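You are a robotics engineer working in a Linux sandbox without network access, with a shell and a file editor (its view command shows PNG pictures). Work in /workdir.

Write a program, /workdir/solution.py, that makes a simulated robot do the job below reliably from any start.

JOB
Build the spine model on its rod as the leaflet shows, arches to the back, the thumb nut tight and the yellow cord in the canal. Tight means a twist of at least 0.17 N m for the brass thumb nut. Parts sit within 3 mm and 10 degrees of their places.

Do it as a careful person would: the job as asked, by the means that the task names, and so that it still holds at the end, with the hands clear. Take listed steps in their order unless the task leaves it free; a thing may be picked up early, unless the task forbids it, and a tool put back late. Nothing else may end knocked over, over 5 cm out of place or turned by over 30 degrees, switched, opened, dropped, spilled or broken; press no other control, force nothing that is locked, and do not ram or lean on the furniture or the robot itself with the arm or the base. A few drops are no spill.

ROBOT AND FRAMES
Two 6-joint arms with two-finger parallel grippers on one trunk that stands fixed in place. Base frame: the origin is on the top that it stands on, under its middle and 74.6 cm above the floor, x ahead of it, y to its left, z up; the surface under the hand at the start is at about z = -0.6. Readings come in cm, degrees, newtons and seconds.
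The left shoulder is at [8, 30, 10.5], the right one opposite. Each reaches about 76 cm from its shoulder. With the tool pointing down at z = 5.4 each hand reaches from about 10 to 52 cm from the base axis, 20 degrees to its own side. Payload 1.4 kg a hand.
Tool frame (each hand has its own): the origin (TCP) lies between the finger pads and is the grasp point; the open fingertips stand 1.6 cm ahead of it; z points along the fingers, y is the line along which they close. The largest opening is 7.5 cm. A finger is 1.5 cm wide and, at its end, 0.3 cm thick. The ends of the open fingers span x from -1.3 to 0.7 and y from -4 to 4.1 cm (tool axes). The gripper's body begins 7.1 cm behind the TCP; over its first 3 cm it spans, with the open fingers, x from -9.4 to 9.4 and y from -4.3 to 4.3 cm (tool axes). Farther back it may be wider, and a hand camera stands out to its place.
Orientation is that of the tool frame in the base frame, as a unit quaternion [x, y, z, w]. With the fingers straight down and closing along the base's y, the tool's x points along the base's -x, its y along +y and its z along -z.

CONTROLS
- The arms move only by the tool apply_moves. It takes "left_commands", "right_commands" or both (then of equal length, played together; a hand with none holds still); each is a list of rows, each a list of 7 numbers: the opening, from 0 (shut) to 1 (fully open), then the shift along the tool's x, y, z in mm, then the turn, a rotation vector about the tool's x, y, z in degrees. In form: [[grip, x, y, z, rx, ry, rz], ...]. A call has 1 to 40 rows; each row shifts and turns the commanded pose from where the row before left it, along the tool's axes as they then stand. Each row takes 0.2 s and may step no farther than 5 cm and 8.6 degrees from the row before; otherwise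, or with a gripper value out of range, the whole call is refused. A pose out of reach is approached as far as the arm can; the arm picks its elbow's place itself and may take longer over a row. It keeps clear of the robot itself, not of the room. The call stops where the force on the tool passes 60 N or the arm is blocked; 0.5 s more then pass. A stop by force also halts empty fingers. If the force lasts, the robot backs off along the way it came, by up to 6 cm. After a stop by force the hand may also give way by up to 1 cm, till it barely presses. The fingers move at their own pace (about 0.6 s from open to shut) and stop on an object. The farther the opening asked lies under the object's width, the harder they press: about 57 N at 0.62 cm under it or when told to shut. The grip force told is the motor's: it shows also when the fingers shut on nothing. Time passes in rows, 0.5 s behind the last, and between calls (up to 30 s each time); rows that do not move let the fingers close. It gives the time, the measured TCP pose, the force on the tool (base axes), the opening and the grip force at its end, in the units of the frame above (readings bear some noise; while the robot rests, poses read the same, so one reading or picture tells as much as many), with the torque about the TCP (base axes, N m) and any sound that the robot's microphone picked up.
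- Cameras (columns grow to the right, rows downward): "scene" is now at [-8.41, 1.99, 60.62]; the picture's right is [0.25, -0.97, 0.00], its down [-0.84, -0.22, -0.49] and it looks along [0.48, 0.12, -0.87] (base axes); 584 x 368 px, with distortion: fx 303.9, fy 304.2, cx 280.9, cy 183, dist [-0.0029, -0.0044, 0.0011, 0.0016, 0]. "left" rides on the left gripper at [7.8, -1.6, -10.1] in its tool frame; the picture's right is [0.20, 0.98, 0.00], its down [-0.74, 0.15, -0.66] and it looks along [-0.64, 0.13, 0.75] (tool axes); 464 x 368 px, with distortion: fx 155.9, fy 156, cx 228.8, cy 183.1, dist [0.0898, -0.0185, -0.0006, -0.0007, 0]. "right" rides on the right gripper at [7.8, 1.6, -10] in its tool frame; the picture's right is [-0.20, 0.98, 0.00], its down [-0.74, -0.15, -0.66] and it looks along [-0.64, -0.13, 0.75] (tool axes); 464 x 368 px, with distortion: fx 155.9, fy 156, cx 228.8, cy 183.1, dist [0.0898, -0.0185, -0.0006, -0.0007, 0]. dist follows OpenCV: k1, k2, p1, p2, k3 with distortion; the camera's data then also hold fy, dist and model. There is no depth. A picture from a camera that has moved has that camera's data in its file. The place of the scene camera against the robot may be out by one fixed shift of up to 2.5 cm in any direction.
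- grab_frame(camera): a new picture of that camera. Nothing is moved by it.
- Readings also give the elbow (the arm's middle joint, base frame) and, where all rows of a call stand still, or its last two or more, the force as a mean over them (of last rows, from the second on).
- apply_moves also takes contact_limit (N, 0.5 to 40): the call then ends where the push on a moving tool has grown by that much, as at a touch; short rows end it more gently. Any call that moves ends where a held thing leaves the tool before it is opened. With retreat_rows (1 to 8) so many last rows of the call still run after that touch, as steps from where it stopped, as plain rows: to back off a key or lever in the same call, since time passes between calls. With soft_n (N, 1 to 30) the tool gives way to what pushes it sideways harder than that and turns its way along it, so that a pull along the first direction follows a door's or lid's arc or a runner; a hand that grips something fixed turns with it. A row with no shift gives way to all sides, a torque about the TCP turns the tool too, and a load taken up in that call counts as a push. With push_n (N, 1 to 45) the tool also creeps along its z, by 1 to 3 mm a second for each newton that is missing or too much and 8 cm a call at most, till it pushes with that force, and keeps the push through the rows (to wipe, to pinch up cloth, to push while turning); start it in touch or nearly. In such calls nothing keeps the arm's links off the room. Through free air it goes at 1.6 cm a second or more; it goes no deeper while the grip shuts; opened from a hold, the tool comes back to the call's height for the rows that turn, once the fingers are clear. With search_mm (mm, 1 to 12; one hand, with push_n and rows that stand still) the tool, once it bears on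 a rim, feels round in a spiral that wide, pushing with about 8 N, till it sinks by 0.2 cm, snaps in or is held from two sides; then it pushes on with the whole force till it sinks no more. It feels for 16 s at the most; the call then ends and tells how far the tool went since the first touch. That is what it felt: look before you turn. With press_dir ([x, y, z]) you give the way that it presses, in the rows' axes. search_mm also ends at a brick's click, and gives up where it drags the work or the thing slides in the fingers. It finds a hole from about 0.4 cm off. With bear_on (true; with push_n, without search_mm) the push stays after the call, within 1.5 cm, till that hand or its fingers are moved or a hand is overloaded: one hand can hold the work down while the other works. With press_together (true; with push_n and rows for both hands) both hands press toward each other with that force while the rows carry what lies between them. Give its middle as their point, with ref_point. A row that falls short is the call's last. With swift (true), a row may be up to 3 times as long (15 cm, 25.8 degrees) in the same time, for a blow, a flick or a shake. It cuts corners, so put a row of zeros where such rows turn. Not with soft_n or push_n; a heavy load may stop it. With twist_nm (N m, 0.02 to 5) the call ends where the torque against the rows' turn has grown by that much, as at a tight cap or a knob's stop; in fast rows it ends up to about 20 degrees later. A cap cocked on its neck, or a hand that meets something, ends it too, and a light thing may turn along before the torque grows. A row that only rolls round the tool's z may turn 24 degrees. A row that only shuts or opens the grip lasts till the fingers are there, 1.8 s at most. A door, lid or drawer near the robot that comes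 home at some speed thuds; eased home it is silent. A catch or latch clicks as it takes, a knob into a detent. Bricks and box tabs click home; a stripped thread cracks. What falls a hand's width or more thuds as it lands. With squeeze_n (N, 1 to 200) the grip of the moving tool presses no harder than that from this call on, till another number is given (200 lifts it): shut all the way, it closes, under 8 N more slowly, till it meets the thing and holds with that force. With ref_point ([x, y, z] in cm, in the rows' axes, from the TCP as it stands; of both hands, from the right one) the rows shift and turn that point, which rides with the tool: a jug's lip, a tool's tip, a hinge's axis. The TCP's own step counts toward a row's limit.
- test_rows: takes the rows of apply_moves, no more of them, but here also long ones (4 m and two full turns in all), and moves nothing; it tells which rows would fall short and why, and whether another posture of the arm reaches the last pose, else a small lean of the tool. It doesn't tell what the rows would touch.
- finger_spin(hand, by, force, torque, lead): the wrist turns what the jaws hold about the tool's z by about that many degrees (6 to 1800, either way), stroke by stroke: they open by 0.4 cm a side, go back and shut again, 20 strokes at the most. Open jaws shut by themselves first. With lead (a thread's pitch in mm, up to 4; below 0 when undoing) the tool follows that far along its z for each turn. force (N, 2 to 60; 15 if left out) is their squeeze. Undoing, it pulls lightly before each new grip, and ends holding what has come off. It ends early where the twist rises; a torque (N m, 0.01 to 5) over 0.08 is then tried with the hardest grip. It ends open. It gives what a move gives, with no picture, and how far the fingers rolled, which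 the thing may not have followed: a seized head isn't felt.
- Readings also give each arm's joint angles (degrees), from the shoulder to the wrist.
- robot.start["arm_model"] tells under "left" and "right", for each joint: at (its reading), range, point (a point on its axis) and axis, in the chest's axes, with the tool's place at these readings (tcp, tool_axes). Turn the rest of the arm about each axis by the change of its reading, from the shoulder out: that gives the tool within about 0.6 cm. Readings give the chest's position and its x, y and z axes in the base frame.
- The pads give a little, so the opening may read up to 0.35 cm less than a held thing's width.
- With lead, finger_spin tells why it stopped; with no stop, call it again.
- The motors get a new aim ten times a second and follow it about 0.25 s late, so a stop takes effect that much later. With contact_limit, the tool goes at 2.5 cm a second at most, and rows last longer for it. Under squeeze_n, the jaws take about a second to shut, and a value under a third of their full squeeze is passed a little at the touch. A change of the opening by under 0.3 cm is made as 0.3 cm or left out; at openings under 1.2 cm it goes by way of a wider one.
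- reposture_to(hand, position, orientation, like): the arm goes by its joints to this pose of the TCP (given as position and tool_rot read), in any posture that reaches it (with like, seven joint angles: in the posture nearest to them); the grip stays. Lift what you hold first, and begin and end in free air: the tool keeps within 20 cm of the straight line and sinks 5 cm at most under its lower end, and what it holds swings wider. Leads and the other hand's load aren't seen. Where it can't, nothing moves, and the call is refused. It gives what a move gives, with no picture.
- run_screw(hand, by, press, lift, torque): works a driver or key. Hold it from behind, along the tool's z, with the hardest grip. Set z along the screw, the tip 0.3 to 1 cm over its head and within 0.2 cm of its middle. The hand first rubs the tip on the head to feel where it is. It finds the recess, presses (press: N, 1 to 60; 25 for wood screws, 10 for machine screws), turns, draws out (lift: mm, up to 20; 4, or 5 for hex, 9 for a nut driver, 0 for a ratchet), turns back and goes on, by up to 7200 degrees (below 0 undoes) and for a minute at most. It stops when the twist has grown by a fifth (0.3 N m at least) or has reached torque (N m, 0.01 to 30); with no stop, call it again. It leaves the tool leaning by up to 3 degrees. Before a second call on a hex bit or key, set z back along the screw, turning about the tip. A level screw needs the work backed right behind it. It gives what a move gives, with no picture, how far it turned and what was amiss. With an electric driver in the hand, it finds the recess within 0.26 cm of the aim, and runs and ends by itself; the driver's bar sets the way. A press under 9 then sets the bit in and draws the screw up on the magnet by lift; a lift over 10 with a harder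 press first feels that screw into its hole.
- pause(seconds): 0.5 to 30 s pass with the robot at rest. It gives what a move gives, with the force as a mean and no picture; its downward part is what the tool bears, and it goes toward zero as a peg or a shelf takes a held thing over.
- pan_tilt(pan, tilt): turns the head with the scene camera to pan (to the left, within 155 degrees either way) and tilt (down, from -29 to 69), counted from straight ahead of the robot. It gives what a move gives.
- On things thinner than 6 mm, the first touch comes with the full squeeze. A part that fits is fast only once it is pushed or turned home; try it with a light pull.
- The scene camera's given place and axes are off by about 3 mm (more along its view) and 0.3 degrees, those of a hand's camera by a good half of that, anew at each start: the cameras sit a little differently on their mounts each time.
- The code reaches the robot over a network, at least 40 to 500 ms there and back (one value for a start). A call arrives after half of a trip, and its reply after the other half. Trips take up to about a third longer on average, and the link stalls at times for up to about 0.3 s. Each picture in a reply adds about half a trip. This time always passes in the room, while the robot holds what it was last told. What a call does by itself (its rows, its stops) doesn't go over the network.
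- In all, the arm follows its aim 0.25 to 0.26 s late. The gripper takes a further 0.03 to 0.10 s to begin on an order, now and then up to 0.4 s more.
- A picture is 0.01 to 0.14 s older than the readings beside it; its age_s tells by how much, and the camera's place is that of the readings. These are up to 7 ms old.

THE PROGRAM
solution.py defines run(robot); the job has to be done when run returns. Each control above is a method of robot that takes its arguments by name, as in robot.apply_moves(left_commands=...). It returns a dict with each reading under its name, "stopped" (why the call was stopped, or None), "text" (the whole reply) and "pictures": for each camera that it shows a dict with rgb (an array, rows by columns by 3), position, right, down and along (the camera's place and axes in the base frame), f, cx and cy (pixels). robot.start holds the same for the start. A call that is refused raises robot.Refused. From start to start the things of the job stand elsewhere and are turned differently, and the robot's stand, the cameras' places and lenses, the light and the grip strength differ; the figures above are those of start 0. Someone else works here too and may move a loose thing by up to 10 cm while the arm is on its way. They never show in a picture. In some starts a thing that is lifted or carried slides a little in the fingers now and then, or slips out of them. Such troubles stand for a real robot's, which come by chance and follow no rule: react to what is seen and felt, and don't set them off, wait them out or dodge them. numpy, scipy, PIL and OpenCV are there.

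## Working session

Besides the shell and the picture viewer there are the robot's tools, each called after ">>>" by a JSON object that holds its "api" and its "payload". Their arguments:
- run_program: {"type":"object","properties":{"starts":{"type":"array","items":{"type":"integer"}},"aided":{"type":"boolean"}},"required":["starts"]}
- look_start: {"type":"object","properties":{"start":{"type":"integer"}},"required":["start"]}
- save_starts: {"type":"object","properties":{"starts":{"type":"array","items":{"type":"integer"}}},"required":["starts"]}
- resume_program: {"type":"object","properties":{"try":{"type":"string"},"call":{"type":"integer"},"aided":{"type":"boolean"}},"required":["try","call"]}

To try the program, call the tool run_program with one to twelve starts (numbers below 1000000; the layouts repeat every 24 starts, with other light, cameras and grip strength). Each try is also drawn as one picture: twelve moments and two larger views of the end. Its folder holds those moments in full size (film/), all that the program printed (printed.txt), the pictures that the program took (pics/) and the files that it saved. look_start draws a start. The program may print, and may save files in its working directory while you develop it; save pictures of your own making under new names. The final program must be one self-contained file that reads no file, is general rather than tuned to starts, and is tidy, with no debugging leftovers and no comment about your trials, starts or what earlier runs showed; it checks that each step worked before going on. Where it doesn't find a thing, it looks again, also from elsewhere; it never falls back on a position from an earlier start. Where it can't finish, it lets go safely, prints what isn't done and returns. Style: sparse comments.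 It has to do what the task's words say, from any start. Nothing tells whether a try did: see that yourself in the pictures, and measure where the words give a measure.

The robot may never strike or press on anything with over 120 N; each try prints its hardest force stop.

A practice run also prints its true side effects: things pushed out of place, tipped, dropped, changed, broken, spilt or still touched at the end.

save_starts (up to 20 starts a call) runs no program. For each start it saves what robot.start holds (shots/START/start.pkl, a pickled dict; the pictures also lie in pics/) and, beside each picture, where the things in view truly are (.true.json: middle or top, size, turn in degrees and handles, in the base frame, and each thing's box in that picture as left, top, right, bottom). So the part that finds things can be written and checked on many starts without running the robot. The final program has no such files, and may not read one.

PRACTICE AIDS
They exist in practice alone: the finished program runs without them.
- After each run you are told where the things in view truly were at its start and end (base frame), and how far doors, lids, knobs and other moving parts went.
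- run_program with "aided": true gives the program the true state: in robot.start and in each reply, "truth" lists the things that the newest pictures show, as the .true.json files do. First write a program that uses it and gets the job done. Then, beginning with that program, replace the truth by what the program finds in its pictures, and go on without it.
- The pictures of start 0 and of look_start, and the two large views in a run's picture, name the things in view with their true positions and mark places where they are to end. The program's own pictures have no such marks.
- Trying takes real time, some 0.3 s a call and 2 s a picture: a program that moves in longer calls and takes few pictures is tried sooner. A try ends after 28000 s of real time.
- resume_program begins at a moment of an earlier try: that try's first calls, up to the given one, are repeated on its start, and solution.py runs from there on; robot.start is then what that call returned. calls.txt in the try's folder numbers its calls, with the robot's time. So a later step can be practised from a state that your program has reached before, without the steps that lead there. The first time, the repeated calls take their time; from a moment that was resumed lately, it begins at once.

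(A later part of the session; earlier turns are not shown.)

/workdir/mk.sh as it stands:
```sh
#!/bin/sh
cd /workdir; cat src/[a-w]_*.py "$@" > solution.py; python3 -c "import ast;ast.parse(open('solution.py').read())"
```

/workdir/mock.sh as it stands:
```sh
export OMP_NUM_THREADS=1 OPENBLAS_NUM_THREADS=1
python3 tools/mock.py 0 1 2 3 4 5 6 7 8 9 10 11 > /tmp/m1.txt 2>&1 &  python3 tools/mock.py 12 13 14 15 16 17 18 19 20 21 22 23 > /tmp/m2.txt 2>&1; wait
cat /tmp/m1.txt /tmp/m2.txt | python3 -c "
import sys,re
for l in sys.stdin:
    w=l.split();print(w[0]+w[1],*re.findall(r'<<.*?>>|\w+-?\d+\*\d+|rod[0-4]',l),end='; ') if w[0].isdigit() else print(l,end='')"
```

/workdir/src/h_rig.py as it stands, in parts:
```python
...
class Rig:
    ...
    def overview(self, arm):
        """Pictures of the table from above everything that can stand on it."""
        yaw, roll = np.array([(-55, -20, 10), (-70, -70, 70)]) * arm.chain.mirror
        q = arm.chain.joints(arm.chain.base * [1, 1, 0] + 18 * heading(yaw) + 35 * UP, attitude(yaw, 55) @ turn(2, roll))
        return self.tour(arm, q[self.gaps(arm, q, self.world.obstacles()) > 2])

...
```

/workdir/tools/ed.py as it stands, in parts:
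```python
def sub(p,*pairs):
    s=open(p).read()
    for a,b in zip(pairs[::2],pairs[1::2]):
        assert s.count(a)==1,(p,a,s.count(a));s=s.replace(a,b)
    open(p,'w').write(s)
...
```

```bash
cd /workdir && cat src/i_plan.py src/j_job.py
```

```text
RISE = 4.5
LEAST_TILT = -38  # beyond it the gripper's body meets the table
KNOB, SPINE, HOOK = (-1.55, 0, 1.4), (5.9, 0, 1.1), (CANAL - 0.2, 0, 1.1)
YAWS = np.arange(0.0, 360, 15)


class Grip:
    """A way to hold a kind of part: across its body, or by a thin handle at a point of its own frame."""

    def __init__(self, arm, kind, twist, tilt, lean=0, handle=None, floor=0.0, back=0.0):
        self.arm, self.kind, self.twist, self.tilt = arm, kind, twist, tilt
        self.rot = attitude(twist, tilt) @ turn(0, lean)
        self.cost = abs(tilt) / 40 + abs(lean) / 10 + abs(wrap(twist, 90)) / 15 + 2 * bool(handle)
        if kind == "cord" and abs(twist) < 90:
            self.cost += max(20 - tilt, 0) / 3  # the fingers' broad side would meet the flange
        if kind == "disc" and 33 < abs(wrap(twist, 180)) < 68:
            self.cost += 24 + tilt / 5  # gripped aslant, the oval tends to squirt out
        self.square, self.tows = twist % 180 == 0 and not lean and not handle, handle is HOOK
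        forward = np.clip(tilt / 45, -1, 1)
        if handle or kind == "cord":
            self.least = self.width = 1.15 if kind == "cord" else 0.85
            self.place, lift = (handle or KNOB) - self.rot @ vec(0.3 * max(forward, 0), 0, 0.8), 0.25
        else:
            body = SHAPES[kind].solids[0][0]
            self.least, self.width = np.ptp(body[:, 0]), np.ptp(body @ heading(twist + 90))
            self.place = 0.25 * (kind == "nut") * forward * heading(twist) - self.rot @ vec(0.7 * forward, 0, 1.5)
            lift = np.interp(tilt, (30, 55), (0.6, 1.25)) if kind in TIPS and not lean else 0.3 if kind == "nut" else 0.17
        self.opening = self.width + 1.3
        tips = self.place[2] + 1.6 * self.rot[2, 2] - abs(self.rot[2]) @ [0.7, self.opening / 2 + 0.3, 0]
        self.place += max(floor + lift - tips, 0) * UP - self.rot @ (arm.middle + (0, 0, back))

    def pose(self, p, yaw):
        return p + turn(2, yaw) @ self.place, turn(2, yaw) @ self.rot

    def joints(self, p, yaw):
        return self.arm.chain.joints(*self.pose(p, yaw))


def plain_ways(kind):
    twists = {360: (0, 180), 180: (0, 90), 0: (0,)}[SHAPES[kind].period]
    return list(itertools.product(twists, (-20, 0, 25, 50)))


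def odd_ways(kind):
    tilts = (LEAST_TILT, -30, -20, 0, 12, 25, 36, 44, 51)
    if kind == "cord":
        return list(itertools.product((-25, 0, 25, 155, 180, 205), tilts, (-45, -30, -15, 0, 15, 30, 45)))
    if kind == "disc":
        return list(itertools.product((0, 14, 28, 45, 60, 73, 90, 107, 120, 135, 152, 166), tilts))
    if kind not in TIPS:
        return list(itertools.product([0], tilts, (-10, 0, 10)))
    twists = (-25, 0, 25, 155, 180, 205)
    return [*itertools.product(twists, tilts, (-14, 0, 14)), *itertools.product(twists, tilts, (-25, 0, 25), [SPINE])]


def fine_ways(kind):
    return [(twist + a, max(tilt + b, LEAST_TILT), *more) for twist, tilt, *more in odd_ways(kind) for a in (-4, 4) for b in (-3, 0)]


class Held:
    """A part in the fingers, with its origin and its axes in the tool frame."""

    def __init__(self, thing, grip):
        p, rot = grip.arm.pose()
        self.thing, self.grip = thing, grip
        self.offset = np.where([1, 0, 1], (thing.p - p) @ rot, -grip.place @ grip.rot)  # the jaws centre it
        self.axes = rot.T @ turn(2, thing.yaw)

    def balls(self):
        points = self.thing.shape.points
        rim = points[np.unique((points @ blob(1, 0).T).argmax(0))]
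        return np.c_[rim @ self.axes.T + self.offset, np.full(len(rim), 0.3)]

    def firm(self):
        return 0.85 * self.grip.least - 0.4 < self.grip.arm.opening < self.grip.width + 0.7


class Handler(Rig):
    """Picks parts up and passes them over the table until the building arm can take them the right way."""

    builder = unfound = handled = None
    rod_known = stand_moved = False

    @property
    def stand(self):
        return self.world.all("stand")[0]

    def stack(self):
        return [self.stand] + [t for t in self.world.things if t.p[2] >= SACRUM_TOP]

    def shift_stack(self, p, yaw):
        for thing in self.stack():
            thing.p[:2], thing.yaw = p[:2], yaw

    def refresh(self):
        """Check in a picture of the scene whether a part or the stand has been moved."""
        view = self.scene()
        self.world.track(view)
        found = locate(view, self.world.mask(view, self.stand), self.stand, 11, 32)
        if found.score > 0.74 and (norm(found.p - self.stand.p) > 1.2 or abs(found.yaw - self.stand.yaw) > 5):
            self.shift_stack(found.p, found.yaw)
            self.rod_known, self.stand_moved = False, True
            raise Trouble("the stand has moved")

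    def effort(self, thing, grip, p, yaw):
        """How awkward the grip is on the thing if it lies at p, turned by yaw; infinite where it won't do."""
        arm = grip.arm
        q = grip.joints(p, yaw)
        room = arm.chain.room(q)
        blocks = np.array(self.world.obstacles(thing, *self.beneath(thing)))
        blocks[blocks[:, -1] > LOW, -2] -= self.slack  # in need, the arm may pass closer by tall things
        gaps = self.gaps(arm, q, blocks, grip.opening)
        effort = (np.interp(gaps, (0.1, 0.3, 1.2), (8, 3.6, 0)) + 0.3 * np.maximum(10 - room, 0) + ((q[..., 4] - 90) / 40) ** 2
                  + (q[..., 5] / 90) ** 2 + (q[..., 0] / 95) ** 8 + (norm(p - arm.chain.base) / 51) ** 8 + self.mistrust(arm, q))
        return np.where((gaps > 0.05) & (room > 2.5), effort, np.inf)

    def beneath(self, thing):
        """The parts that the cord rests on or against."""
        if thing.kind != "cord" or thing not in self.world.things:
            return []
        line = thing.p + np.outer(np.arange(-2, 7, 0.5), heading(thing.yaw))
        return [t for t in self.world.parts() if t is not thing and block_distance(line, t.blocks()).min() < 0.5]

    def final_grips(self, kind):
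        ways = {"vertebra": [(0, 55)], "cord": [(180, -20), (180, -8)]}.get(family(kind), [(0, 50)])
        return [Grip(self.builder, kind, *way) for way in ([(180, 55)] if kind in self.inverted else ways)]

    def leeway(self, thing, spots, yaw):
        """The gap to its neighbours if the thing lay at these spots."""
        points, blocks = thing.shape.points, self.world.blocks(thing) + frame_blocks(self.builder.chain)
        outline = points[(points @ heading(YAWS[::2]).T).argmax(0)] * [1, 1, 0]
        return np.minimum(block_distance(spots[..., None, :] + outline @ turn(2, -yaw), blocks).min(-1), block_distance(spots, blocks) - 2)

    def free_spots(self, thing):
        """Places on the table, and for each of YAWS how crowded the thing would lie there."""
        spots = vec(np.arange(10, 60, 3.5), np.arange(-49, 50, 3.5)[:, None], 0).reshape(-1, 3)
        spots = spots[self.world.inset(spots) > 10][:, None]
        gaps = self.leeway(thing, spots, YAWS)
        spots, gaps = spots[gaps.max(1) > 1.5], gaps[gaps.max(1) > 1.5]
        return spots, np.where(gaps > 1.5, np.maximum(4.5 - gaps, 0) + norm(spots - thing.p) / 40, np.inf)

    def plan(self, thing, direct=True):
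        """The next grip on the thing, the turn of it that looks alike, and where to set it down if it must be."""
        copies = 360 // (thing.shape.period or 15)
        alike = np.arange(copies) * 360 / copies
        finals = self.final_grips(thing.kind)
        efforts = np.array([self.effort(thing, grip, thing.p, thing.yaw + alike) for grip in finals])
        if direct and efforts.min() < 7 and not self.beneath(thing):
            k, i = np.unravel_index(efforts.argmin(), efforts.shape)
            return finals[k], alike[i], None
        spots, crowding = self.free_spots(thing)
        rest = np.min([self.effort(thing, grip, spots, YAWS) for grip in finals], 0)
        rest = np.where(rest < 6, 2 * rest, np.inf)
        keep = np.union1d(np.r_[(rest + crowding).argmin(0), (rest + crowding).min(1).argsort()[:36:3]],
                          np.arange(0, len(spots), len(spots) // 12 + 1))
        spots, crowding, rest = spots[keep], crowding[keep], rest[keep]
        plain = [Grip(arm, thing.kind, *way) for arm in self.arms for way in plain_ways(thing.kind)]
        reach = np.array([self.effort(thing, grip, spots, YAWS) + grip.cost for grip in plain])
        for _ in range(2):
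            rest = np.minimum(rest, 14 + (reach + (reach + crowding + rest).min((1, 2), keepdims=True)).min(0))
            rest = np.tile(rest.reshape(len(spots), copies, -1).min(1), copies)
        best, floor = (np.inf, None), 0.55 * bool(self.beneath(thing))
        for ways, enough in ((plain_ways, 11), (odd_ways, 20), (fine_ways, 0)):
            grips = [Grip(arm, thing.kind, *way, floor=floor) for arm in self.arms for way in ways(thing.kind)]
            efforts = np.array([2 * self.effort(thing, grip, thing.p, thing.yaw + alike) + grip.cost for grip in grips])
            for k in efforts.min(1).argsort()[:12]:
                total = efforts[k].min() + self.effort(thing, grips[k], spots, YAWS) + crowding + rest
                if total.min() < best[0]:
                    spot, yaw = np.unravel_index(total.argmin(), total.shape)
                    best = total.min(), (grips[k], alike[efforts[k].argmin()], (spots[spot, 0], YAWS[yaw]))
            if best[1] and efforts.min() < enough:
                return best[1]
        return thing.kind in TIPS and self.plan_tow(thing) or best[1]

    def plan_tow(self, thing):
        """A plan to draw a vertebra that is hard to grip to a better place, with shut fingertips in its canal."""
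        ways = thing.p + np.arange(0, 13, 3)[:, None, None] * heading(YAWS)
        leeway = np.minimum(self.leeway(thing, ways[1:], thing.yaw), self.world.inset(ways[1:]) - 2)
        grips = [Grip(arm, thing.kind, twist, tilt, handle=HOOK, back=0.7)
                 for arm, twist, tilt in itertools.product(self.arms, YAWS, (44, 48, 51, 53))]
        efforts = np.array([self.effort(thing, grip, ways, thing.yaw).sum(0) + grip.tilt / 8 for grip in grips])
        efforts += np.where(leeway > 0.5, np.maximum(3 - leeway, 0), np.inf).sum(0)
        k, way = np.unravel_index(efforts.argmin(), efforts.shape)
        return (grips[k], 0, ways[-1, way]) if np.isfinite(efforts.min()) else None

    def inspect(self, thing, grip, alike):
        """Take a close look at a part, and another if it is unclear; tell whether the grip still suits it."""
        views, found, q = [], Thing(thing.kind, thing.p), grip.joints(thing.p, thing.yaw + alike)
        while len(views) < 2 and found.score < 0.6:
            views.append(self.look(grip.arm, thing, q, views))
            mask = self.world.mask_for(views[-1], thing)
            fits = locate(views[-1], mask, thing, 2.5, 25), identify(views[-1], mask, thing, 4)
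            found = strongest([found, *(fit for fit in fits if not self.world.taken(fit, thing))])
        mistaken = found.kind == "disc" and identify(views[-1], mask, Thing("vertebra", found.p), 1.5).score > max(found.score - 0.1, 0.62)
        if mistaken or found.score < (0.45 if thing.score > SURE and norm(found.p - thing.p) < 0.8 else 0.56):
            self.failed.append((grip.arm, q))
            self.world.drop(thing)
            self.world.search(views, SURE)
            return False
        same = norm(found.p - thing.p) < 2.5 and abs(found.yaw - thing.yaw) < 20
        thing.p, thing.yaw, thing.score = found.p, found.yaw, max(found.score, thing.score * same)
        thing.colours = (thing.colours + found.colours) / 2 if same else found.colours
        self.world.name_vertebrae()
        return same and thing.kind == grip.kind and np.isfinite(self.effort(thing, grip, thing.p, np.array([thing.yaw + alike]))[0])

    def descend(self, arm, q):
        self.travel(arm, arm.chain.raised(q, [RISE])[0])
        arm.lower(q)

    def pick(self, thing, grip):
        arm = grip.arm
        arm.grip = min(grip.opening / Arm.SPAN, 1)
        self.descend(arm, grip.joints(thing.p, thing.yaw))
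        arm.sink(grip.pose(thing.p, thing.yaw)[0][2])
        arm.jaws(0, squeeze_n=25 if thing.kind == "cord" else 45)
        held = Held(thing, grip)
        if not held.firm():
            raise Trouble(f"the fingers missed the {thing.kind}")
        if grip.square:
            thing.gauged = arm.opening
            self.world.name_vertebrae()
        if thing.kind != grip.kind:
            raise Trouble(f"by its width this is not the {grip.kind} one")
        self.held, self.handled, self.slack = held, thing, 0.0
        self.world.things.remove(thing)
        arm.rise(RISE + 0.3)

    def tow(self, thing, grip, goal):
        grip.arm.grip = 0.0
        self.descend(grip.arm, grip.joints(thing.p, thing.yaw))
        grip.arm.shift(goal - thing.p, step=0.7)
        thing.p = goal
        grip.arm.rise(RISE + 1)

    def holding(self):
        arm = self.held.grip.arm
        return arm.opening > self.held.grip.least / 2 and not arm.lost

    def put(self, p, yaw):
        held, arm = self.held, self.held.grip.arm
        rot = held.grip.pose(p, yaw)[1]
        self.descend(arm, arm.chain.joints(p - rot @ held.offset + 0.05 * UP, rot))
        if not self.holding():
            raise Trouble(f"the {held.thing.kind} slipped out")
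        self.release(arm.carried(held.offset) * [1, 1, 0], yaw)
        arm.rise(RISE)

    def release(self, p, yaw, play=1.3):
        held, arm = self.held, self.held.grip.arm
        held.thing.p, held.thing.yaw = p, yaw
        self.world.things.append(held.thing)
        self.held = None
        arm.jaws(arm.opening + play)

    def easiest_spot(self, *grips):
        thing = self.held.thing
        spots, crowding = self.free_spots(thing)
        if len(grips) > 1:
            crowding = crowding + np.roll(crowding, len(YAWS) // 2, 1)
        efforts = crowding + sum(self.effort(thing, grip, spots, YAWS) for grip in grips)
        spot, yaw = np.unravel_index(efforts.argmin(), efforts.shape)
        return (spots[spot, 0], YAWS[yaw]) if np.isfinite(efforts.min()) else (thing.p, thing.yaw)

    def check_face(self, thing):
        """Look from several sides whether a fallen vertebra has landed upside down."""
        views = []
        for _ in range(3):
            views.append(self.look(self.builder, thing, self.builder.q, views))
        self.fallen.remove(thing.kind)
        self.inverted.discard(thing.kind)
        if self.world.upside_down(views, thing):
            self.inverted.add(thing.kind)

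    def turn_over(self):
        """Stand the held vertebra on its front, grip it from the other side and lay it on its other face."""
        held, thing, arm = self.held, self.held.thing, self.builder
        p, yaw = self.easiest_spot(*(Grip(arm, thing.kind, 180, tilt, back=back) for tilt in (-25, 52) for back in (0, 6)))
        depth, height = VERTEBRAE[thing.kind][1:3]

        def posture(tilt, middle, lift):
            rot = attitude(yaw + 180, tilt)
            return arm.chain.joints(p + vec(0, 0, depth / 2 + lift) - apply(rot, middle), rot)
< truncated lines 285-305 >
...:] if norm(t.p - thing.p) < 16]
        for thing, direct, slack in choices:
            self.slack = slack
            plan = self.plan(thing, direct)
            if plan:
                return thing, *plan
        self.forgive()
        self.world.things = [t for t in self.world.things if t not in wanted]
        raise Trouble(f"no way to take the {kind}" if wanted else f"the {kind} is not in sight")

    def fetch(self, kind):
        for _ in range(15):
            self.refresh()
            at_hand = any(t.kind == kind for t in self.world.parts())
            if self.world.lacking() and (self.world.lacking() != self.unfound or not at_hand):
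                self.explore()
            self.unfound = self.world.lacking()
            thing, grip, alike, spot = self.next_move(kind)
            if not self.inspect(thing, grip, alike):
                continue
            if grip.tows:
                self.tow(thing, grip, spot)
                continue
            if spot is None and thing.kind in self.fallen:
                self.check_face(thing)
                continue
            thing.yaw += alike
            self.pick(thing, grip)
            if spot:
                self.put(*spot)
            elif kind in self.inverted:
                self.turn_over()
            else:
                return
        raise Trouble(f"the {kind} does not come to hand")


ORDER = [kind for colour in TIPS for kind in ("disc", colour)] + ["collar", "nut"]
THREAD_TOP, NUT_TOP, FLANGE_SEAT = 26.3, 27.05, 24.45
# how far behind the rod the cord belongs, and where its flange just clears the nut
CORD_PLACE, FLANGE_CLEAR = 2.8, 2.38
# twists as felt through the joints: surely tight enough, and at the nut's firm stop
TIGHT, SNUG = 0.26, 0.38


class Builder(Handler):
    """Builds the spine."""

    troubled = False

    @property
    def top(self):
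        return SACRUM_TOP + sum(t.shape.height for t in self.stack()[1:])

    def prepare(self):
        views = self.survey()
        self.builder = min(self.arms, key=lambda arm: norm(arm.chain.base - self.stand.p + 12 * heading(self.stand.yaw)))
        views += self.dance(self.other(self.builder), 7) + self.dance(self.builder, 8)
        self.calibrate(views, (4.5, 3))
        self.find_rod(calibrate=True)

    def find_rod(self, calibrate=False, noise=0.0):
        arm, stand = self.builder, self.stand
        side = bearing(stand.p - arm.chain.base) - 35 * arm.chain.mirror
        yaw, tilt, back, z = np.array([(stand.yaw, 25, 10, 15), (stand.yaw, 52, 7, 19), (stand.yaw, 52, 7, 29),
                                       (side, 45, 8, 28), (side, 30, 10, 17)]).T
        q = arm.chain.joints(stand.p - heading(yaw) * back[:, None] + np.outer(z, UP), attitude(yaw, tilt))
        views = self.tour(arm, q[self.gaps(arm, q, self.world.obstacles()) > 1.5])
        if calibrate:
            self.calibrate(views, (1.5,))
            self.world.revise(self.calibration.views)
        elif self.stand_moved:
            fits = [fit for _, fit in self.world.sightings(views, stand, 3)[0]] or [stand]
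            self.shift_stack(np.median([t.p for t in fits], 0), np.median([t.yaw for t in fits]))
        if self.top < 20:
            piece = max(self.top + 1, 14), BAR_TOP - 0.8
        elif self.top < THREAD_TOP:
            piece = max(self.top, BAR_TOP) + 0.2, ROD_TOP - 0.2, 0.25
        else:
            piece = *self.world.all("collar")[0].p[2] + np.array([0.15, 0.8]), SHAPES["collar"].radius
        if len(views) > 1:
            place = rod_place(views, stand.p, stand.yaw, *piece)
            self.shift_stack(place - np.clip(place - stand.p, -noise, noise), stand.yaw)
        self.rod_known, self.stand_moved = True, False

    def upright(self, z):
        """The tool's axes with the held part at height z; low down, the gripper leans clear of the rod."""
        return attitude(self.stand.yaw, np.interp(z, (15, 21), (55, self.held.grip.tilt)))

    def probe(self, point, rot, offset, tolerance, depth):
        """Let a point of the tool down onto this place; give how far it sinks in."""
        arm = self.builder
        arm.hover(point + 0.4 * UP, rot, offset, tolerance)
        arm.shift((point[2] - depth - arm.carried(offset)[2]) * UP, step=0.3)
        return point[2] - arm.carried(offset)[2]

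    def thread(self):
        """Feel for the pin with the held part's hole, always at the likeliest place that is left."""
        arm, held = self.builder, self.held
        catch, count = (0.1, 26) if held.thing.kind in ("collar", "nut") else (0.2, 12)
        rot = self.upright(ROD_TOP)
        self.travel(arm, arm.chain.joints(self.stand.p + (ROD_TOP + 2.5) * UP - rot @ held.offset, rot))
        self.rod_known = False
        self.refresh()
        steps = np.arange(-48, 49) * catch / 6
        spots = vec(steps, steps[:, None], 0)
        chance = (1 + (steps[:, None] / (0.2 + catch)) ** 2) ** -3 / (1 + (steps / (0.1 + catch)) ** 2)
        spots = spots @ turn(2, -self.stand.yaw) + self.stand.p - 0.05 * heading(bearing(self.stand.p - arm.chain.base))
        for _ in range(count):
            spot = spots.reshape(-1, 3)[ndimage.gaussian_filter(chance, 3).argmax()]
            depth = self.probe(spot + ROD_TOP * UP, rot, held.offset, 0.06 + catch / 4, 0.9)
            if depth < -0.5 or not self.holding():
                raise Trouble(f"the {held.thing.kind} has slid in the fingers")
            if 0.3 < depth < 0.7:
                arm.shift(-0.6 * UP, step=0.3)
            if arm.carried(held.offset)[2] < ROD_TOP - 0.7:
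                self.rod_known = True
                return
            felt = np.linspace(spot, arm.carried(held.offset), 4)[:, None, None]
            chance *= 1 - 0.92 * np.exp(-(norm((spots - felt)[..., :2]).min(0) / catch) ** 4)
            arm.shift(1.5 * UP)
        raise Trouble(f"the {held.thing.kind} does not find the rod")

    def slide(self, seat):
        """Guide the held part down the rod to its seat, in stages."""
        arm, offset = self.builder, self.held.offset
        p, rot = arm.target()
        point = p + rot @ offset
        z = arm.carried(offset)[2]
        lag = point[2] - z
        while z > seat:
            z = max(seat, z - (3 if z > BAR_TOP else 6))
            rot = self.upright(z)
            arm.line(vec(*point[:2], z + lag) - rot @ offset, rot, step=0.9)
            if arm.carried(offset)[2] > z + 0.9:
                raise Trouble(f"the {self.held.thing.kind} sticks on the rod")

    def mount(self, kind, layer):
        if len(self.stack()) > layer:
            return
        if not self.rod_known:
            self.find_rod()
        self.fetch(kind)
        self.thread()
        for _ in range(4):
            try:
                if self.holding():
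                    self.slide(THREAD_TOP - 0.3 if kind == "nut" else self.top - 0.15)
                break
            except Trouble as trouble:
                # once on the flat bar, a part would jam if it were pulled back up
                if self.holding() and self.builder.carried(self.held.offset)[2] > BAR_TOP - 1:
                    raise
                print(f"Trouble: {trouble}")
        self.release(self.stand.p + self.top * UP, self.stand.yaw)
        self.builder.shift(UP - 5 * heading(self.stand.yaw))

    def wind(self, grip, yaw, **options):
        """Turn the hand about the rod to this heading."""
        now = bearing(self.builder.target()[1][:, 2])
        yaws = np.linspace(now, yaw, int(abs(now - yaw) / 7.7) + 2)[1:]
        self.builder.follow(grip.joints(self.world.all("nut")[0].p, yaws), **options)

    def grasp_nut(self, grip):
        self.builder.jaws(0, squeeze_n=200)
        if abs(self.builder.opening - grip.width) > 0.6:
            raise Trouble("the fingers missed the nut")

    def twist(self):
        """The torque about the rod that the hand bears at rest."""
        arm = self.builder
        arm.read(self.robot.pause(seconds=0.5))
        lever = (arm.pose()[0] - self.stand.p) / 100
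        return (arm.reply[arm.side + "_wrist_torque"] + np.cross(lever, arm.reply[arm.side + "_ft_force"]))[2]

    def stroke(self, grip, first, last, limit):
        """Spin the nut on through one long stroke; tell whether it resisted."""
        arm, resisted = self.builder, False
        self.wind(grip, first)
        self.grasp_nut(grip)
        try:
            self.wind(grip, last, twist_nm=limit)
        except Trouble as trouble:
            resisted = "torque" in str(trouble)
            if not resisted:
                raise
        arm.jaws(grip.opening)
        arm.sync()
        return resisted

    def snug(self, grip, yaw):
        """Turn the nut in small steps, pressing the stand down by it; give the twists beyond the joints' friction."""
        arm, nut = self.builder, self.world.all("nut")[0]
        self.wind(grip, yaw + 31)
        self.wind(grip, yaw + 24)
        friction, felt = self.twist(), [0]
        self.grasp_nut(grip)
        for step in range(24, -28, -3):
            arm.bear(grip.joints(nut.p, yaw + step), nut.p, -10 * UP, -np.clip(felt[-1], 0, TIGHT) * UP)
            felt.append(self.twist() - friction)
            if felt[-1] > SNUG or sum(np.greater(felt, TIGHT)) > 7:
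                break
        arm.send([arm.q])
        arm.jaws(grip.opening)
        arm.sync()
        return felt

    def tighten(self):
        """Spin the nut down clockwise until it resists, then draw it tight."""
        arm, nut = self.builder, self.world.all("nut")[0]
        grip = Grip(arm, "nut", 0, 55, floor=0.15)
        grip.place[0] += 0.15  # the pads cover the whole of two flats
        yaw = bearing(nut.p - arm.chain.base)
        yaws = yaw + 7.6 * np.arange(7, -8, -1)
        path = grip.joints(nut.p, yaws)
        yaws = yaws[(arm.chain.room(path) > 4) & (self.gaps(arm, path, self.world.obstacles(*self.stack())) > 0.3)]
        arm.grip = grip.opening / Arm.SPAN
        self.travel(arm, grip.joints(nut.p + UP - 4 * heading(yaw), yaw))
        arm.line(*grip.pose(nut.p, yaw))
        twists = [0]
        for _ in range(45):
            if self.stroke(grip, yaws[0], yaws[-1], min(0.2 + 0.0015 * len(twists), 0.35)):
                twists += self.snug(grip, yaw)
            if twists[-1] > SNUG or sum(np.greater(twists, TIGHT)) > 7:
                break
        else:
            raise Trouble("the nut does not get tight")
        arm.line(*grip.pose(nut.p + UP - 4 * heading(yaw), yaw))

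    def gauge(self, rot, flange):
        """Feel how far behind the rod the cord's flange slips past the nut."""
        arm, back = self.builder, heading(self.stand.yaw)
        near, far, aim = 1.0, 4.2, FLANGE_CLEAR + 0.1
        for _ in range(8):
            passed = self.probe(self.stand.p + aim * back + (NUT_TOP + 0.15) * UP, rot, flange, 0.1, 0.6) > 0.35
            at = (arm.carried(flange) - self.stand.p) @ back
            near, far = (near, min(far, at)) if passed else (max(near, at), far)
            arm.shift(1.3 * UP)
            if far - near < 0.2:
                return (near + far) / 2
            aim += np.clip((near + far) / 2 - at, -0.25, 0.25)
        raise Trouble("the cord's flange does not find the nut's edge")

    def insert_cord(self):
        self.refresh()
        self.find_rod(noise=0.1)
        self.fetch("cord")
        arm, held, stand, back = self.builder, self.held, self.stand, heading(self.stand.yaw)
        seat = stand.p + CORD_PLACE * back + FLANGE_SEAT * UP
        flange, along = held.offset + held.axes @ (1.2 * UP), held.axes @ turn(1, CORD_SLOPE)[:, 0]
        rot = attitude(stand.yaw, np.degrees(np.arctan2(along[0], along[2])))

        def check(height):
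            if arm.carried(flange)[2] > seat[2] + height + 0.6:
                raise Trouble("the cord sticks in the canal")

        self.travel(arm, arm.chain.joints(seat + 10 * UP - rot @ flange, rot))
        arm.hover(seat + 8 * UP - 0.2 * back, rot, flange, 0.12)
        for height in (5.5, 3.8):
            arm.shift((seat[2] + height - arm.carried(flange)[2]) * UP, step=0.6)
            check(height)
        flange = flange + (FLANGE_CLEAR - self.gauge(rot, flange)) * back @ rot
        arm.hover(seat + 1.7 * UP, rot, flange, 0.07)
        check(1.7)
        self.release(seat, stand.yaw, 0.9)
        arm.shift(3 * UP, step=0.8)

    def lay_cord(self):
        if self.stack()[-1].kind != "cord":
            self.insert_cord()
        self.rest()
        cord, view = self.stack()[-1], self.scene()
        knob = cv2.getRectSubPix(view.rgb, (7, 3), view.project(cord.p + 1.8 * UP).tolist()) + 1.0
        if np.percentile(knob[..., 2] / knob[..., 1], 25) > 0.86:
            self.world.things.remove(cord)
            raise Trouble("the cord's yellow knob does not show above the canal")

    def withdraw(self, arm):
        """Move a hand clear of the rod and the table."""
        arm.sync()
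        p, rot = arm.pose()
        at_rod = norm((p - self.stand.p)[:2]) < 4.5 and p[2] > SACRUM_TOP
        if at_rod and self.held:
            lowest = (self.held.balls()[:, :3] @ rot[2]).min()
            arm.shift(max(ROD_TOP + 1.5 - lowest - p[2], 0) * UP, step=0.9)
        elif at_rod and self.top < THREAD_TOP:
            arm.shift(UP - 5 * unit(rot[:, 2] * [1, 1, 0]))
        elif at_rod or p[2] < 6:
            arm.rise(RISE + 1)

    def recover(self):
        """Get the hands clear after a step went wrong, and set down what they still hold."""
        if self.held and not self.holding():
            self.fallen |= {self.held.thing.kind} & set(TIPS)
            self.held = None
        for arm in self.arms:
            arm.bias = np.zeros(3)
            if self.builder and abs(arm.q - PARK).max() > 3:
                self.failed.append((arm, arm.q))
                if not self.held:
                    arm.jaws(arm.opening + 1.2)
                self.withdraw(arm)
        if self.held:
            self.put(*self.easiest_spot(self.held.grip))
        if self.builder:
            self.rest()

    def attempt(self, step, *arguments):
        for _ in range(8):
            try:
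                if self.troubled:
                    self.recover()
                self.troubled = False
                step(*arguments)
                return True
            except Exception as trouble:
                self.troubled = True
                print(f"Trouble: {trouble}")
        return False


def run(robot):
    job = Builder(robot)
    steps = [("finding the parts", job.prepare),
             *[(f"mounting the {kind}", job.mount, kind, layer) for layer, kind in enumerate(ORDER, 1)],
             ("tightening the nut", job.tighten), ("laying the cord", job.lay_cord)]
    while steps and job.attempt(*steps[0][1:]):
        del steps[0]
    undone = [step[0] for step in steps] + ([] if job.attempt(job.rest) else ["parking the hands"])
    print(f"Not done: {', '.join(undone)}." if undone else "The model is built.")
```

```bash
cd /workdir && python3 - <<'E'
import sys; sys.path.insert(0,'tools')
from ed import sub
sub('src/h_rig.py','[(-55, -20, 10), (-70, -70, 70)]','[(-55, -20, -20), (-70, -70, 70)]')
E
sed -n 283,308p src/i_plan.py; ./mk.sh && time ./mock.sh; cat dbg.py | head -70
```

```text
            rot = attitude(yaw + 180, tilt)
            return arm.chain.joints(p + vec(0, 0, depth / 2 + lift) - apply(rot, middle), rot)

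        self.fallen.add(thing.kind)
        self.descend(arm, posture(-25, held.offset + held.axes[:, 2] * height / 2, 0.2))
        self.release(p, yaw + 180)
        steps, middle = np.arange(21), arm.middle + (-0.1, 0, 1.3)
        tilts = np.interp(steps, (5, 14), (-25, 52))
        away = np.interp(steps, (0, 5, 14, 18, 20), (0.7, 5, 5, 1, 0))
        arm.follow(posture(tilts, middle + vec(0, 0, away), 0))
        arm.jaws(0, squeeze_n=45)
        arm.follow(posture(tilts[::-1], middle, np.interp(steps, (0, 5, 15, 20), (0, 1.5, 1.5, 0.1))))
        arm.jaws(held.grip.opening)
        arm.rise(RISE)

    def next_move(self, kind):
        """The part to handle next on the way to holding one of this kind, and the plan for it."""
        parts, stand = self.world.parts(), self.stand
        wanted = sorted((t for t in parts if t.kind == kind),
                        key=lambda t: (t is not self.handled, norm(t.p - stand.p - 10 * heading(stand.yaw))))
        choices = [(t, False, 0) for t in parts if self.beneath(t)] + [(t, True, slack) for slack in (0, 0.5, 1, 1.6) for t in wanted]
        for thing in wanted:
            choices += [(t, False, 0) for t in sorted(parts, key=lambda t: norm(t.p - thing.p))[1:] if norm(t.p - thing.p) < 16]
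        for thing, direct, slack in choices:
            self.slack = slack
            plan = self.plan(thing, direct)
0l <<the cord's yellow knob does not show above the canal>>; 1r <<the cord's yellow knob does not show above the canal>>; 2r coR-20*2 <<the cord's yellow knob does not show above the canal>>; 3l diR51*2 <<the cord's yellow knob does not show above the canal>>; 4l <<tow blue 300.0 48 [57. 69.] [46. 66.]>> <<the cord's yellow knob does not show above the canal>>; 5l puL0*2 <<the cord's yellow knob does not show above the canal>>; 6l diL36*1 <<the cord's yellow knob does not show above the canal>>; 7r diR48*2 coR36*2 <<the cord's yellow knob does not show above the canal>>; 8l diR0*1 blL12*2 <<the cord's yellow knob does not show above the canal>>; 9l <<the cord's yellow knob does not show above the canal>>; 10l diL-38*3 <<the cord's yellow knob does not show above the canal>>; 11r <<the cord's yellow knob does not show above the canal>>; 12l rod4 diL-30*3 rod4 coR44*4 <<the cord's yellow knob does not show above the canal>>; 13l diR44*2 <<the cord's yellow knob does not show above the canal>>; 14r diR-20*1 nuR48*2 <<the cord's yellow knob does not show above the canal>>; 15r <<the cord's yellow knob does not show above the canal>>; 16l diL25*2 <<the cord's yellow knob does not show above the canal>>; 17l <<the cord's yellow knob does not show above the canal>>; 18r <<the cord's yellow knob does not show above the canal>>; 19l diR0*2 <<the cord's yellow knob does not show above the canal>>; 20r puL0*2 <<the cord's yellow knob does not show above the canal>>; 21l <<the cord's yellow knob does not show above the canal>>; 22l grL-20*2 diL51*2 <<the cord's yellow knob does not show above the canal>>; 23l diR44*2 <<the cord's yellow knob does not show above the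 canal>>; 

import pickle,time,traceback
np.set_printoptions(suppress=True,precision=2,linewidth=220)
PICS=[];TRUTH=[];MOV=[];NOW=[0];JOB=[]
def say(*a):print(f'{NOW[0]:.0f}',*[round(float(x),2) if isinstance(x,(float,np.floating)) else x for x in a],flush=True)
class Spy:
    def __init__(s,r):s.r=r;s.start=r.start;s.Refused=r.Refused;s.n=0;TRUTH.append((0,r.start.get('truth') or []))
    def __getattr__(s,k):
        def call(**kw):
            s.n+=1;d=getattr(s.r,k)(**kw);NOW[0]=d.get('clock',NOW[0])
            if d.get('truth') and k=='grab_frame':TRUTH.append((NOW[0],d['truth']))
            d['yaws']=[next((t['yaw'] for t in d.get('truth') or [] if n in t['name']),np.nan) for n in('nut','purple','spine stand')]
            d['stack']=[t for t in d.get('truth') or [] if t['centre'][2]>4.5 and any(n in t['name'] for n in('disc','vert','collar','nut'))]
            if k!='grab_frame':
                MOV.append((s.n,k,kw,{a:b for a,b in d.items() if a not in('pictures','text','truth')}))
                extra=[l for l in d['text'].split('\n') if l and not l.startswith(('clock','left_','right_','chest','head','left joints','right joints'))]
                if extra and k=='apply_moves' or d['stopped']:say('  !!',s.n,d['stopped'],extra)
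            return d
        return call
_view=View.__init__
def _v(s,picture,owner,q=None,play=0.0,opening=0.0):
    _view(s,picture,owner,q,play,opening);j=JOB[0];s.index=len(PICS)
    PICS.append(dict(pic=dict(picture,rgb=cv2.imencode('.png',picture['rgb'])[1]),side='scene' if q is None else 'left' if owner.mirror>0 else 'right',q=q,play=play,opening=opening,t=NOW[0],qs=[a.q for a in j.arms],cal=owner.cal.copy()))
View.__init__=_v
def true(kind,p):
    c=[t for t in TRUTH[-1][1] if kind in t['name'].split() and 'holder' not in t['name']]
    if c:t=min(c,key=lambda t:norm(t['centre']-p));return np.array(t['centre']),t['yaw'],t.get('tilt')
def save(j):pickle.dump(dict(cals=[o.cal for o in j.calibration.owners],things=[vars(t) for t in j.world.things],middle=j.world.middle,yaw=j.world.yaw,top=j.top,mids=[a.middle for a in j.arms],builder=j.builder and j.builder.side,n=j.robot.n),open(f'S{j.robot.n}.pkl','wb'))
def hook(cls,name,after=None,before=None):
    f=getattr(cls,name)
    def g(s,*a,**k):
        if before:before(s,*a)
        r=f(s,*a,**k)
        if after:after(s,r,*a)
        return r
    setattr(cls,name,g)
def things(s):return ' '.join(f'{t.kind[:3]}({t.p[0]:.0f},{t.p[1]:.0f}){t.score:.2f}' for t in s.world.things)+f' missing {s.world.missing()}'
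hook(Rig,'__init__',lambda s,r,*a:JOB.append(s))
hook(Rig,'survey',lambda s,r:say('survey',things(s)))
hook(Rig,'calibrate',lambda s,r,*a:say('cal',r*156,len(s.calibration.pairs),len(s.calibration.marks),*[a.middle[1] for a in s.arms]))
hook(Rig,'explore',lambda s,r:say('explored',things(s)),lambda s:say('explore',s.world.missing()))
hook(Builder,'prepare',lambda s,r:say('prepared',s.builder.side,s.stand.p,s.stand.yaw,things(s)))
hook(Handler,'inspect',lambda s,r,t,g,a:say(' look',len(PICS)-1,t.kind,r,t.p[:2],(t.p-s._p)[:2],t.yaw,t.score,true(t.kind,t.p)),lambda s,t,*a:setattr(s,'_p',t.p))
hook(Handler,'pick',lambda s,r,t,g:say(' pick',t.kind,g.arm.side,g.twist,g.tilt,'open',g.arm.opening,'off',s.held.offset-g.pose(t.p,t.yaw)[1].T@(t.p-g.pose(t.p,t.yaw)[0])))
hook(Handler,'put',lambda s,r,p,y:say(' put',p[:2],y))
hook(Arm,'hover',lambda s,r,p,rot,off,tol:say('  hover',s.robot.n-s._n,'at',(s.carried(off)-JOB[0].stand.p)@turn(2,JOB[0].stand.yaw),'err',p-s.carried(off),'bias',s.bias),lambda s,*a:setattr(s,'_n',s.robot.n))
hook(Builder,'slide',lambda s,r,z:say('  seat',(s.builder.carried(s.held.offset)-s.stand.p)@turn(2,s.stand.yaw),s.top,s.builder.reply[s.builder.side+'_ft_force']))
for _n in('mount','tighten','lay_cord'):hook(Builder,_n,None,lambda s,*a,n=_n:(say('==',n,*a[:1],'call',s.robot.n),save(s)))
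_run=run
def main(robot):_run(robot)
def run(robot):
    try:main(Spy(robot))
    except Exception:print(traceback.format_exc())
    say('end',time.process_time())
    pickle.dump(dict(pics=PICS,truth=TRUTH,mov=MOV,start={k:v for k,v in robot.start.items() if k!='pictures'}),open('D.pkl','wb'));print(' '*3000)

_loc=locate
def locate(v,m,g,*a):
    r=_loc(v,m,g,*a)
    if a==(11,):say('  track',g.kind,g.p[:2],r.p[:2],r.score)
    if a==(11,32) and r.score>.6 and (norm(r.p-g.p)>.8 or abs(r.yaw-g.yaw)>2):say('  stand',(r.p-g.p)[:2],r.yaw-g.yaw,r.score)
    return r
hook(Builder,'find_rod',lambda s,r:say('rod',s.stand.p,s.stand.p-s._p),lambda s:setattr(s,'_p',s.stand.p.copy()))
hook(Builder,'snug',lambda s,r,*a:say('snug',max(r)))
hook(Builder,'probe',lambda s,r,p,rot,off,*a:say('  probe',r,(p-s.stand.p)@turn(2,s.stand.yaw),(s.builder.carried(off)-s.stand.p)@turn(2,s.stand.yaw)))
hook(Builder,'gauge',lambda s,r,*a:say('gauge',r))
def after(s,r,*a):
    s.builder.view()
    if not a:say('final',*[(t['name'][:9],t['centre'],t['yaw'],t.get('tilt')) for t in TRUTH[-1][1] if any(n in t['name'] for n in('cord model','nut','purple'))])
real	3m44.237s
user	6m53.099s
sys	0m17.683s
```

```bash
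cd /workdir && ./mk.sh dbg.py
```

```text
(no output)
```

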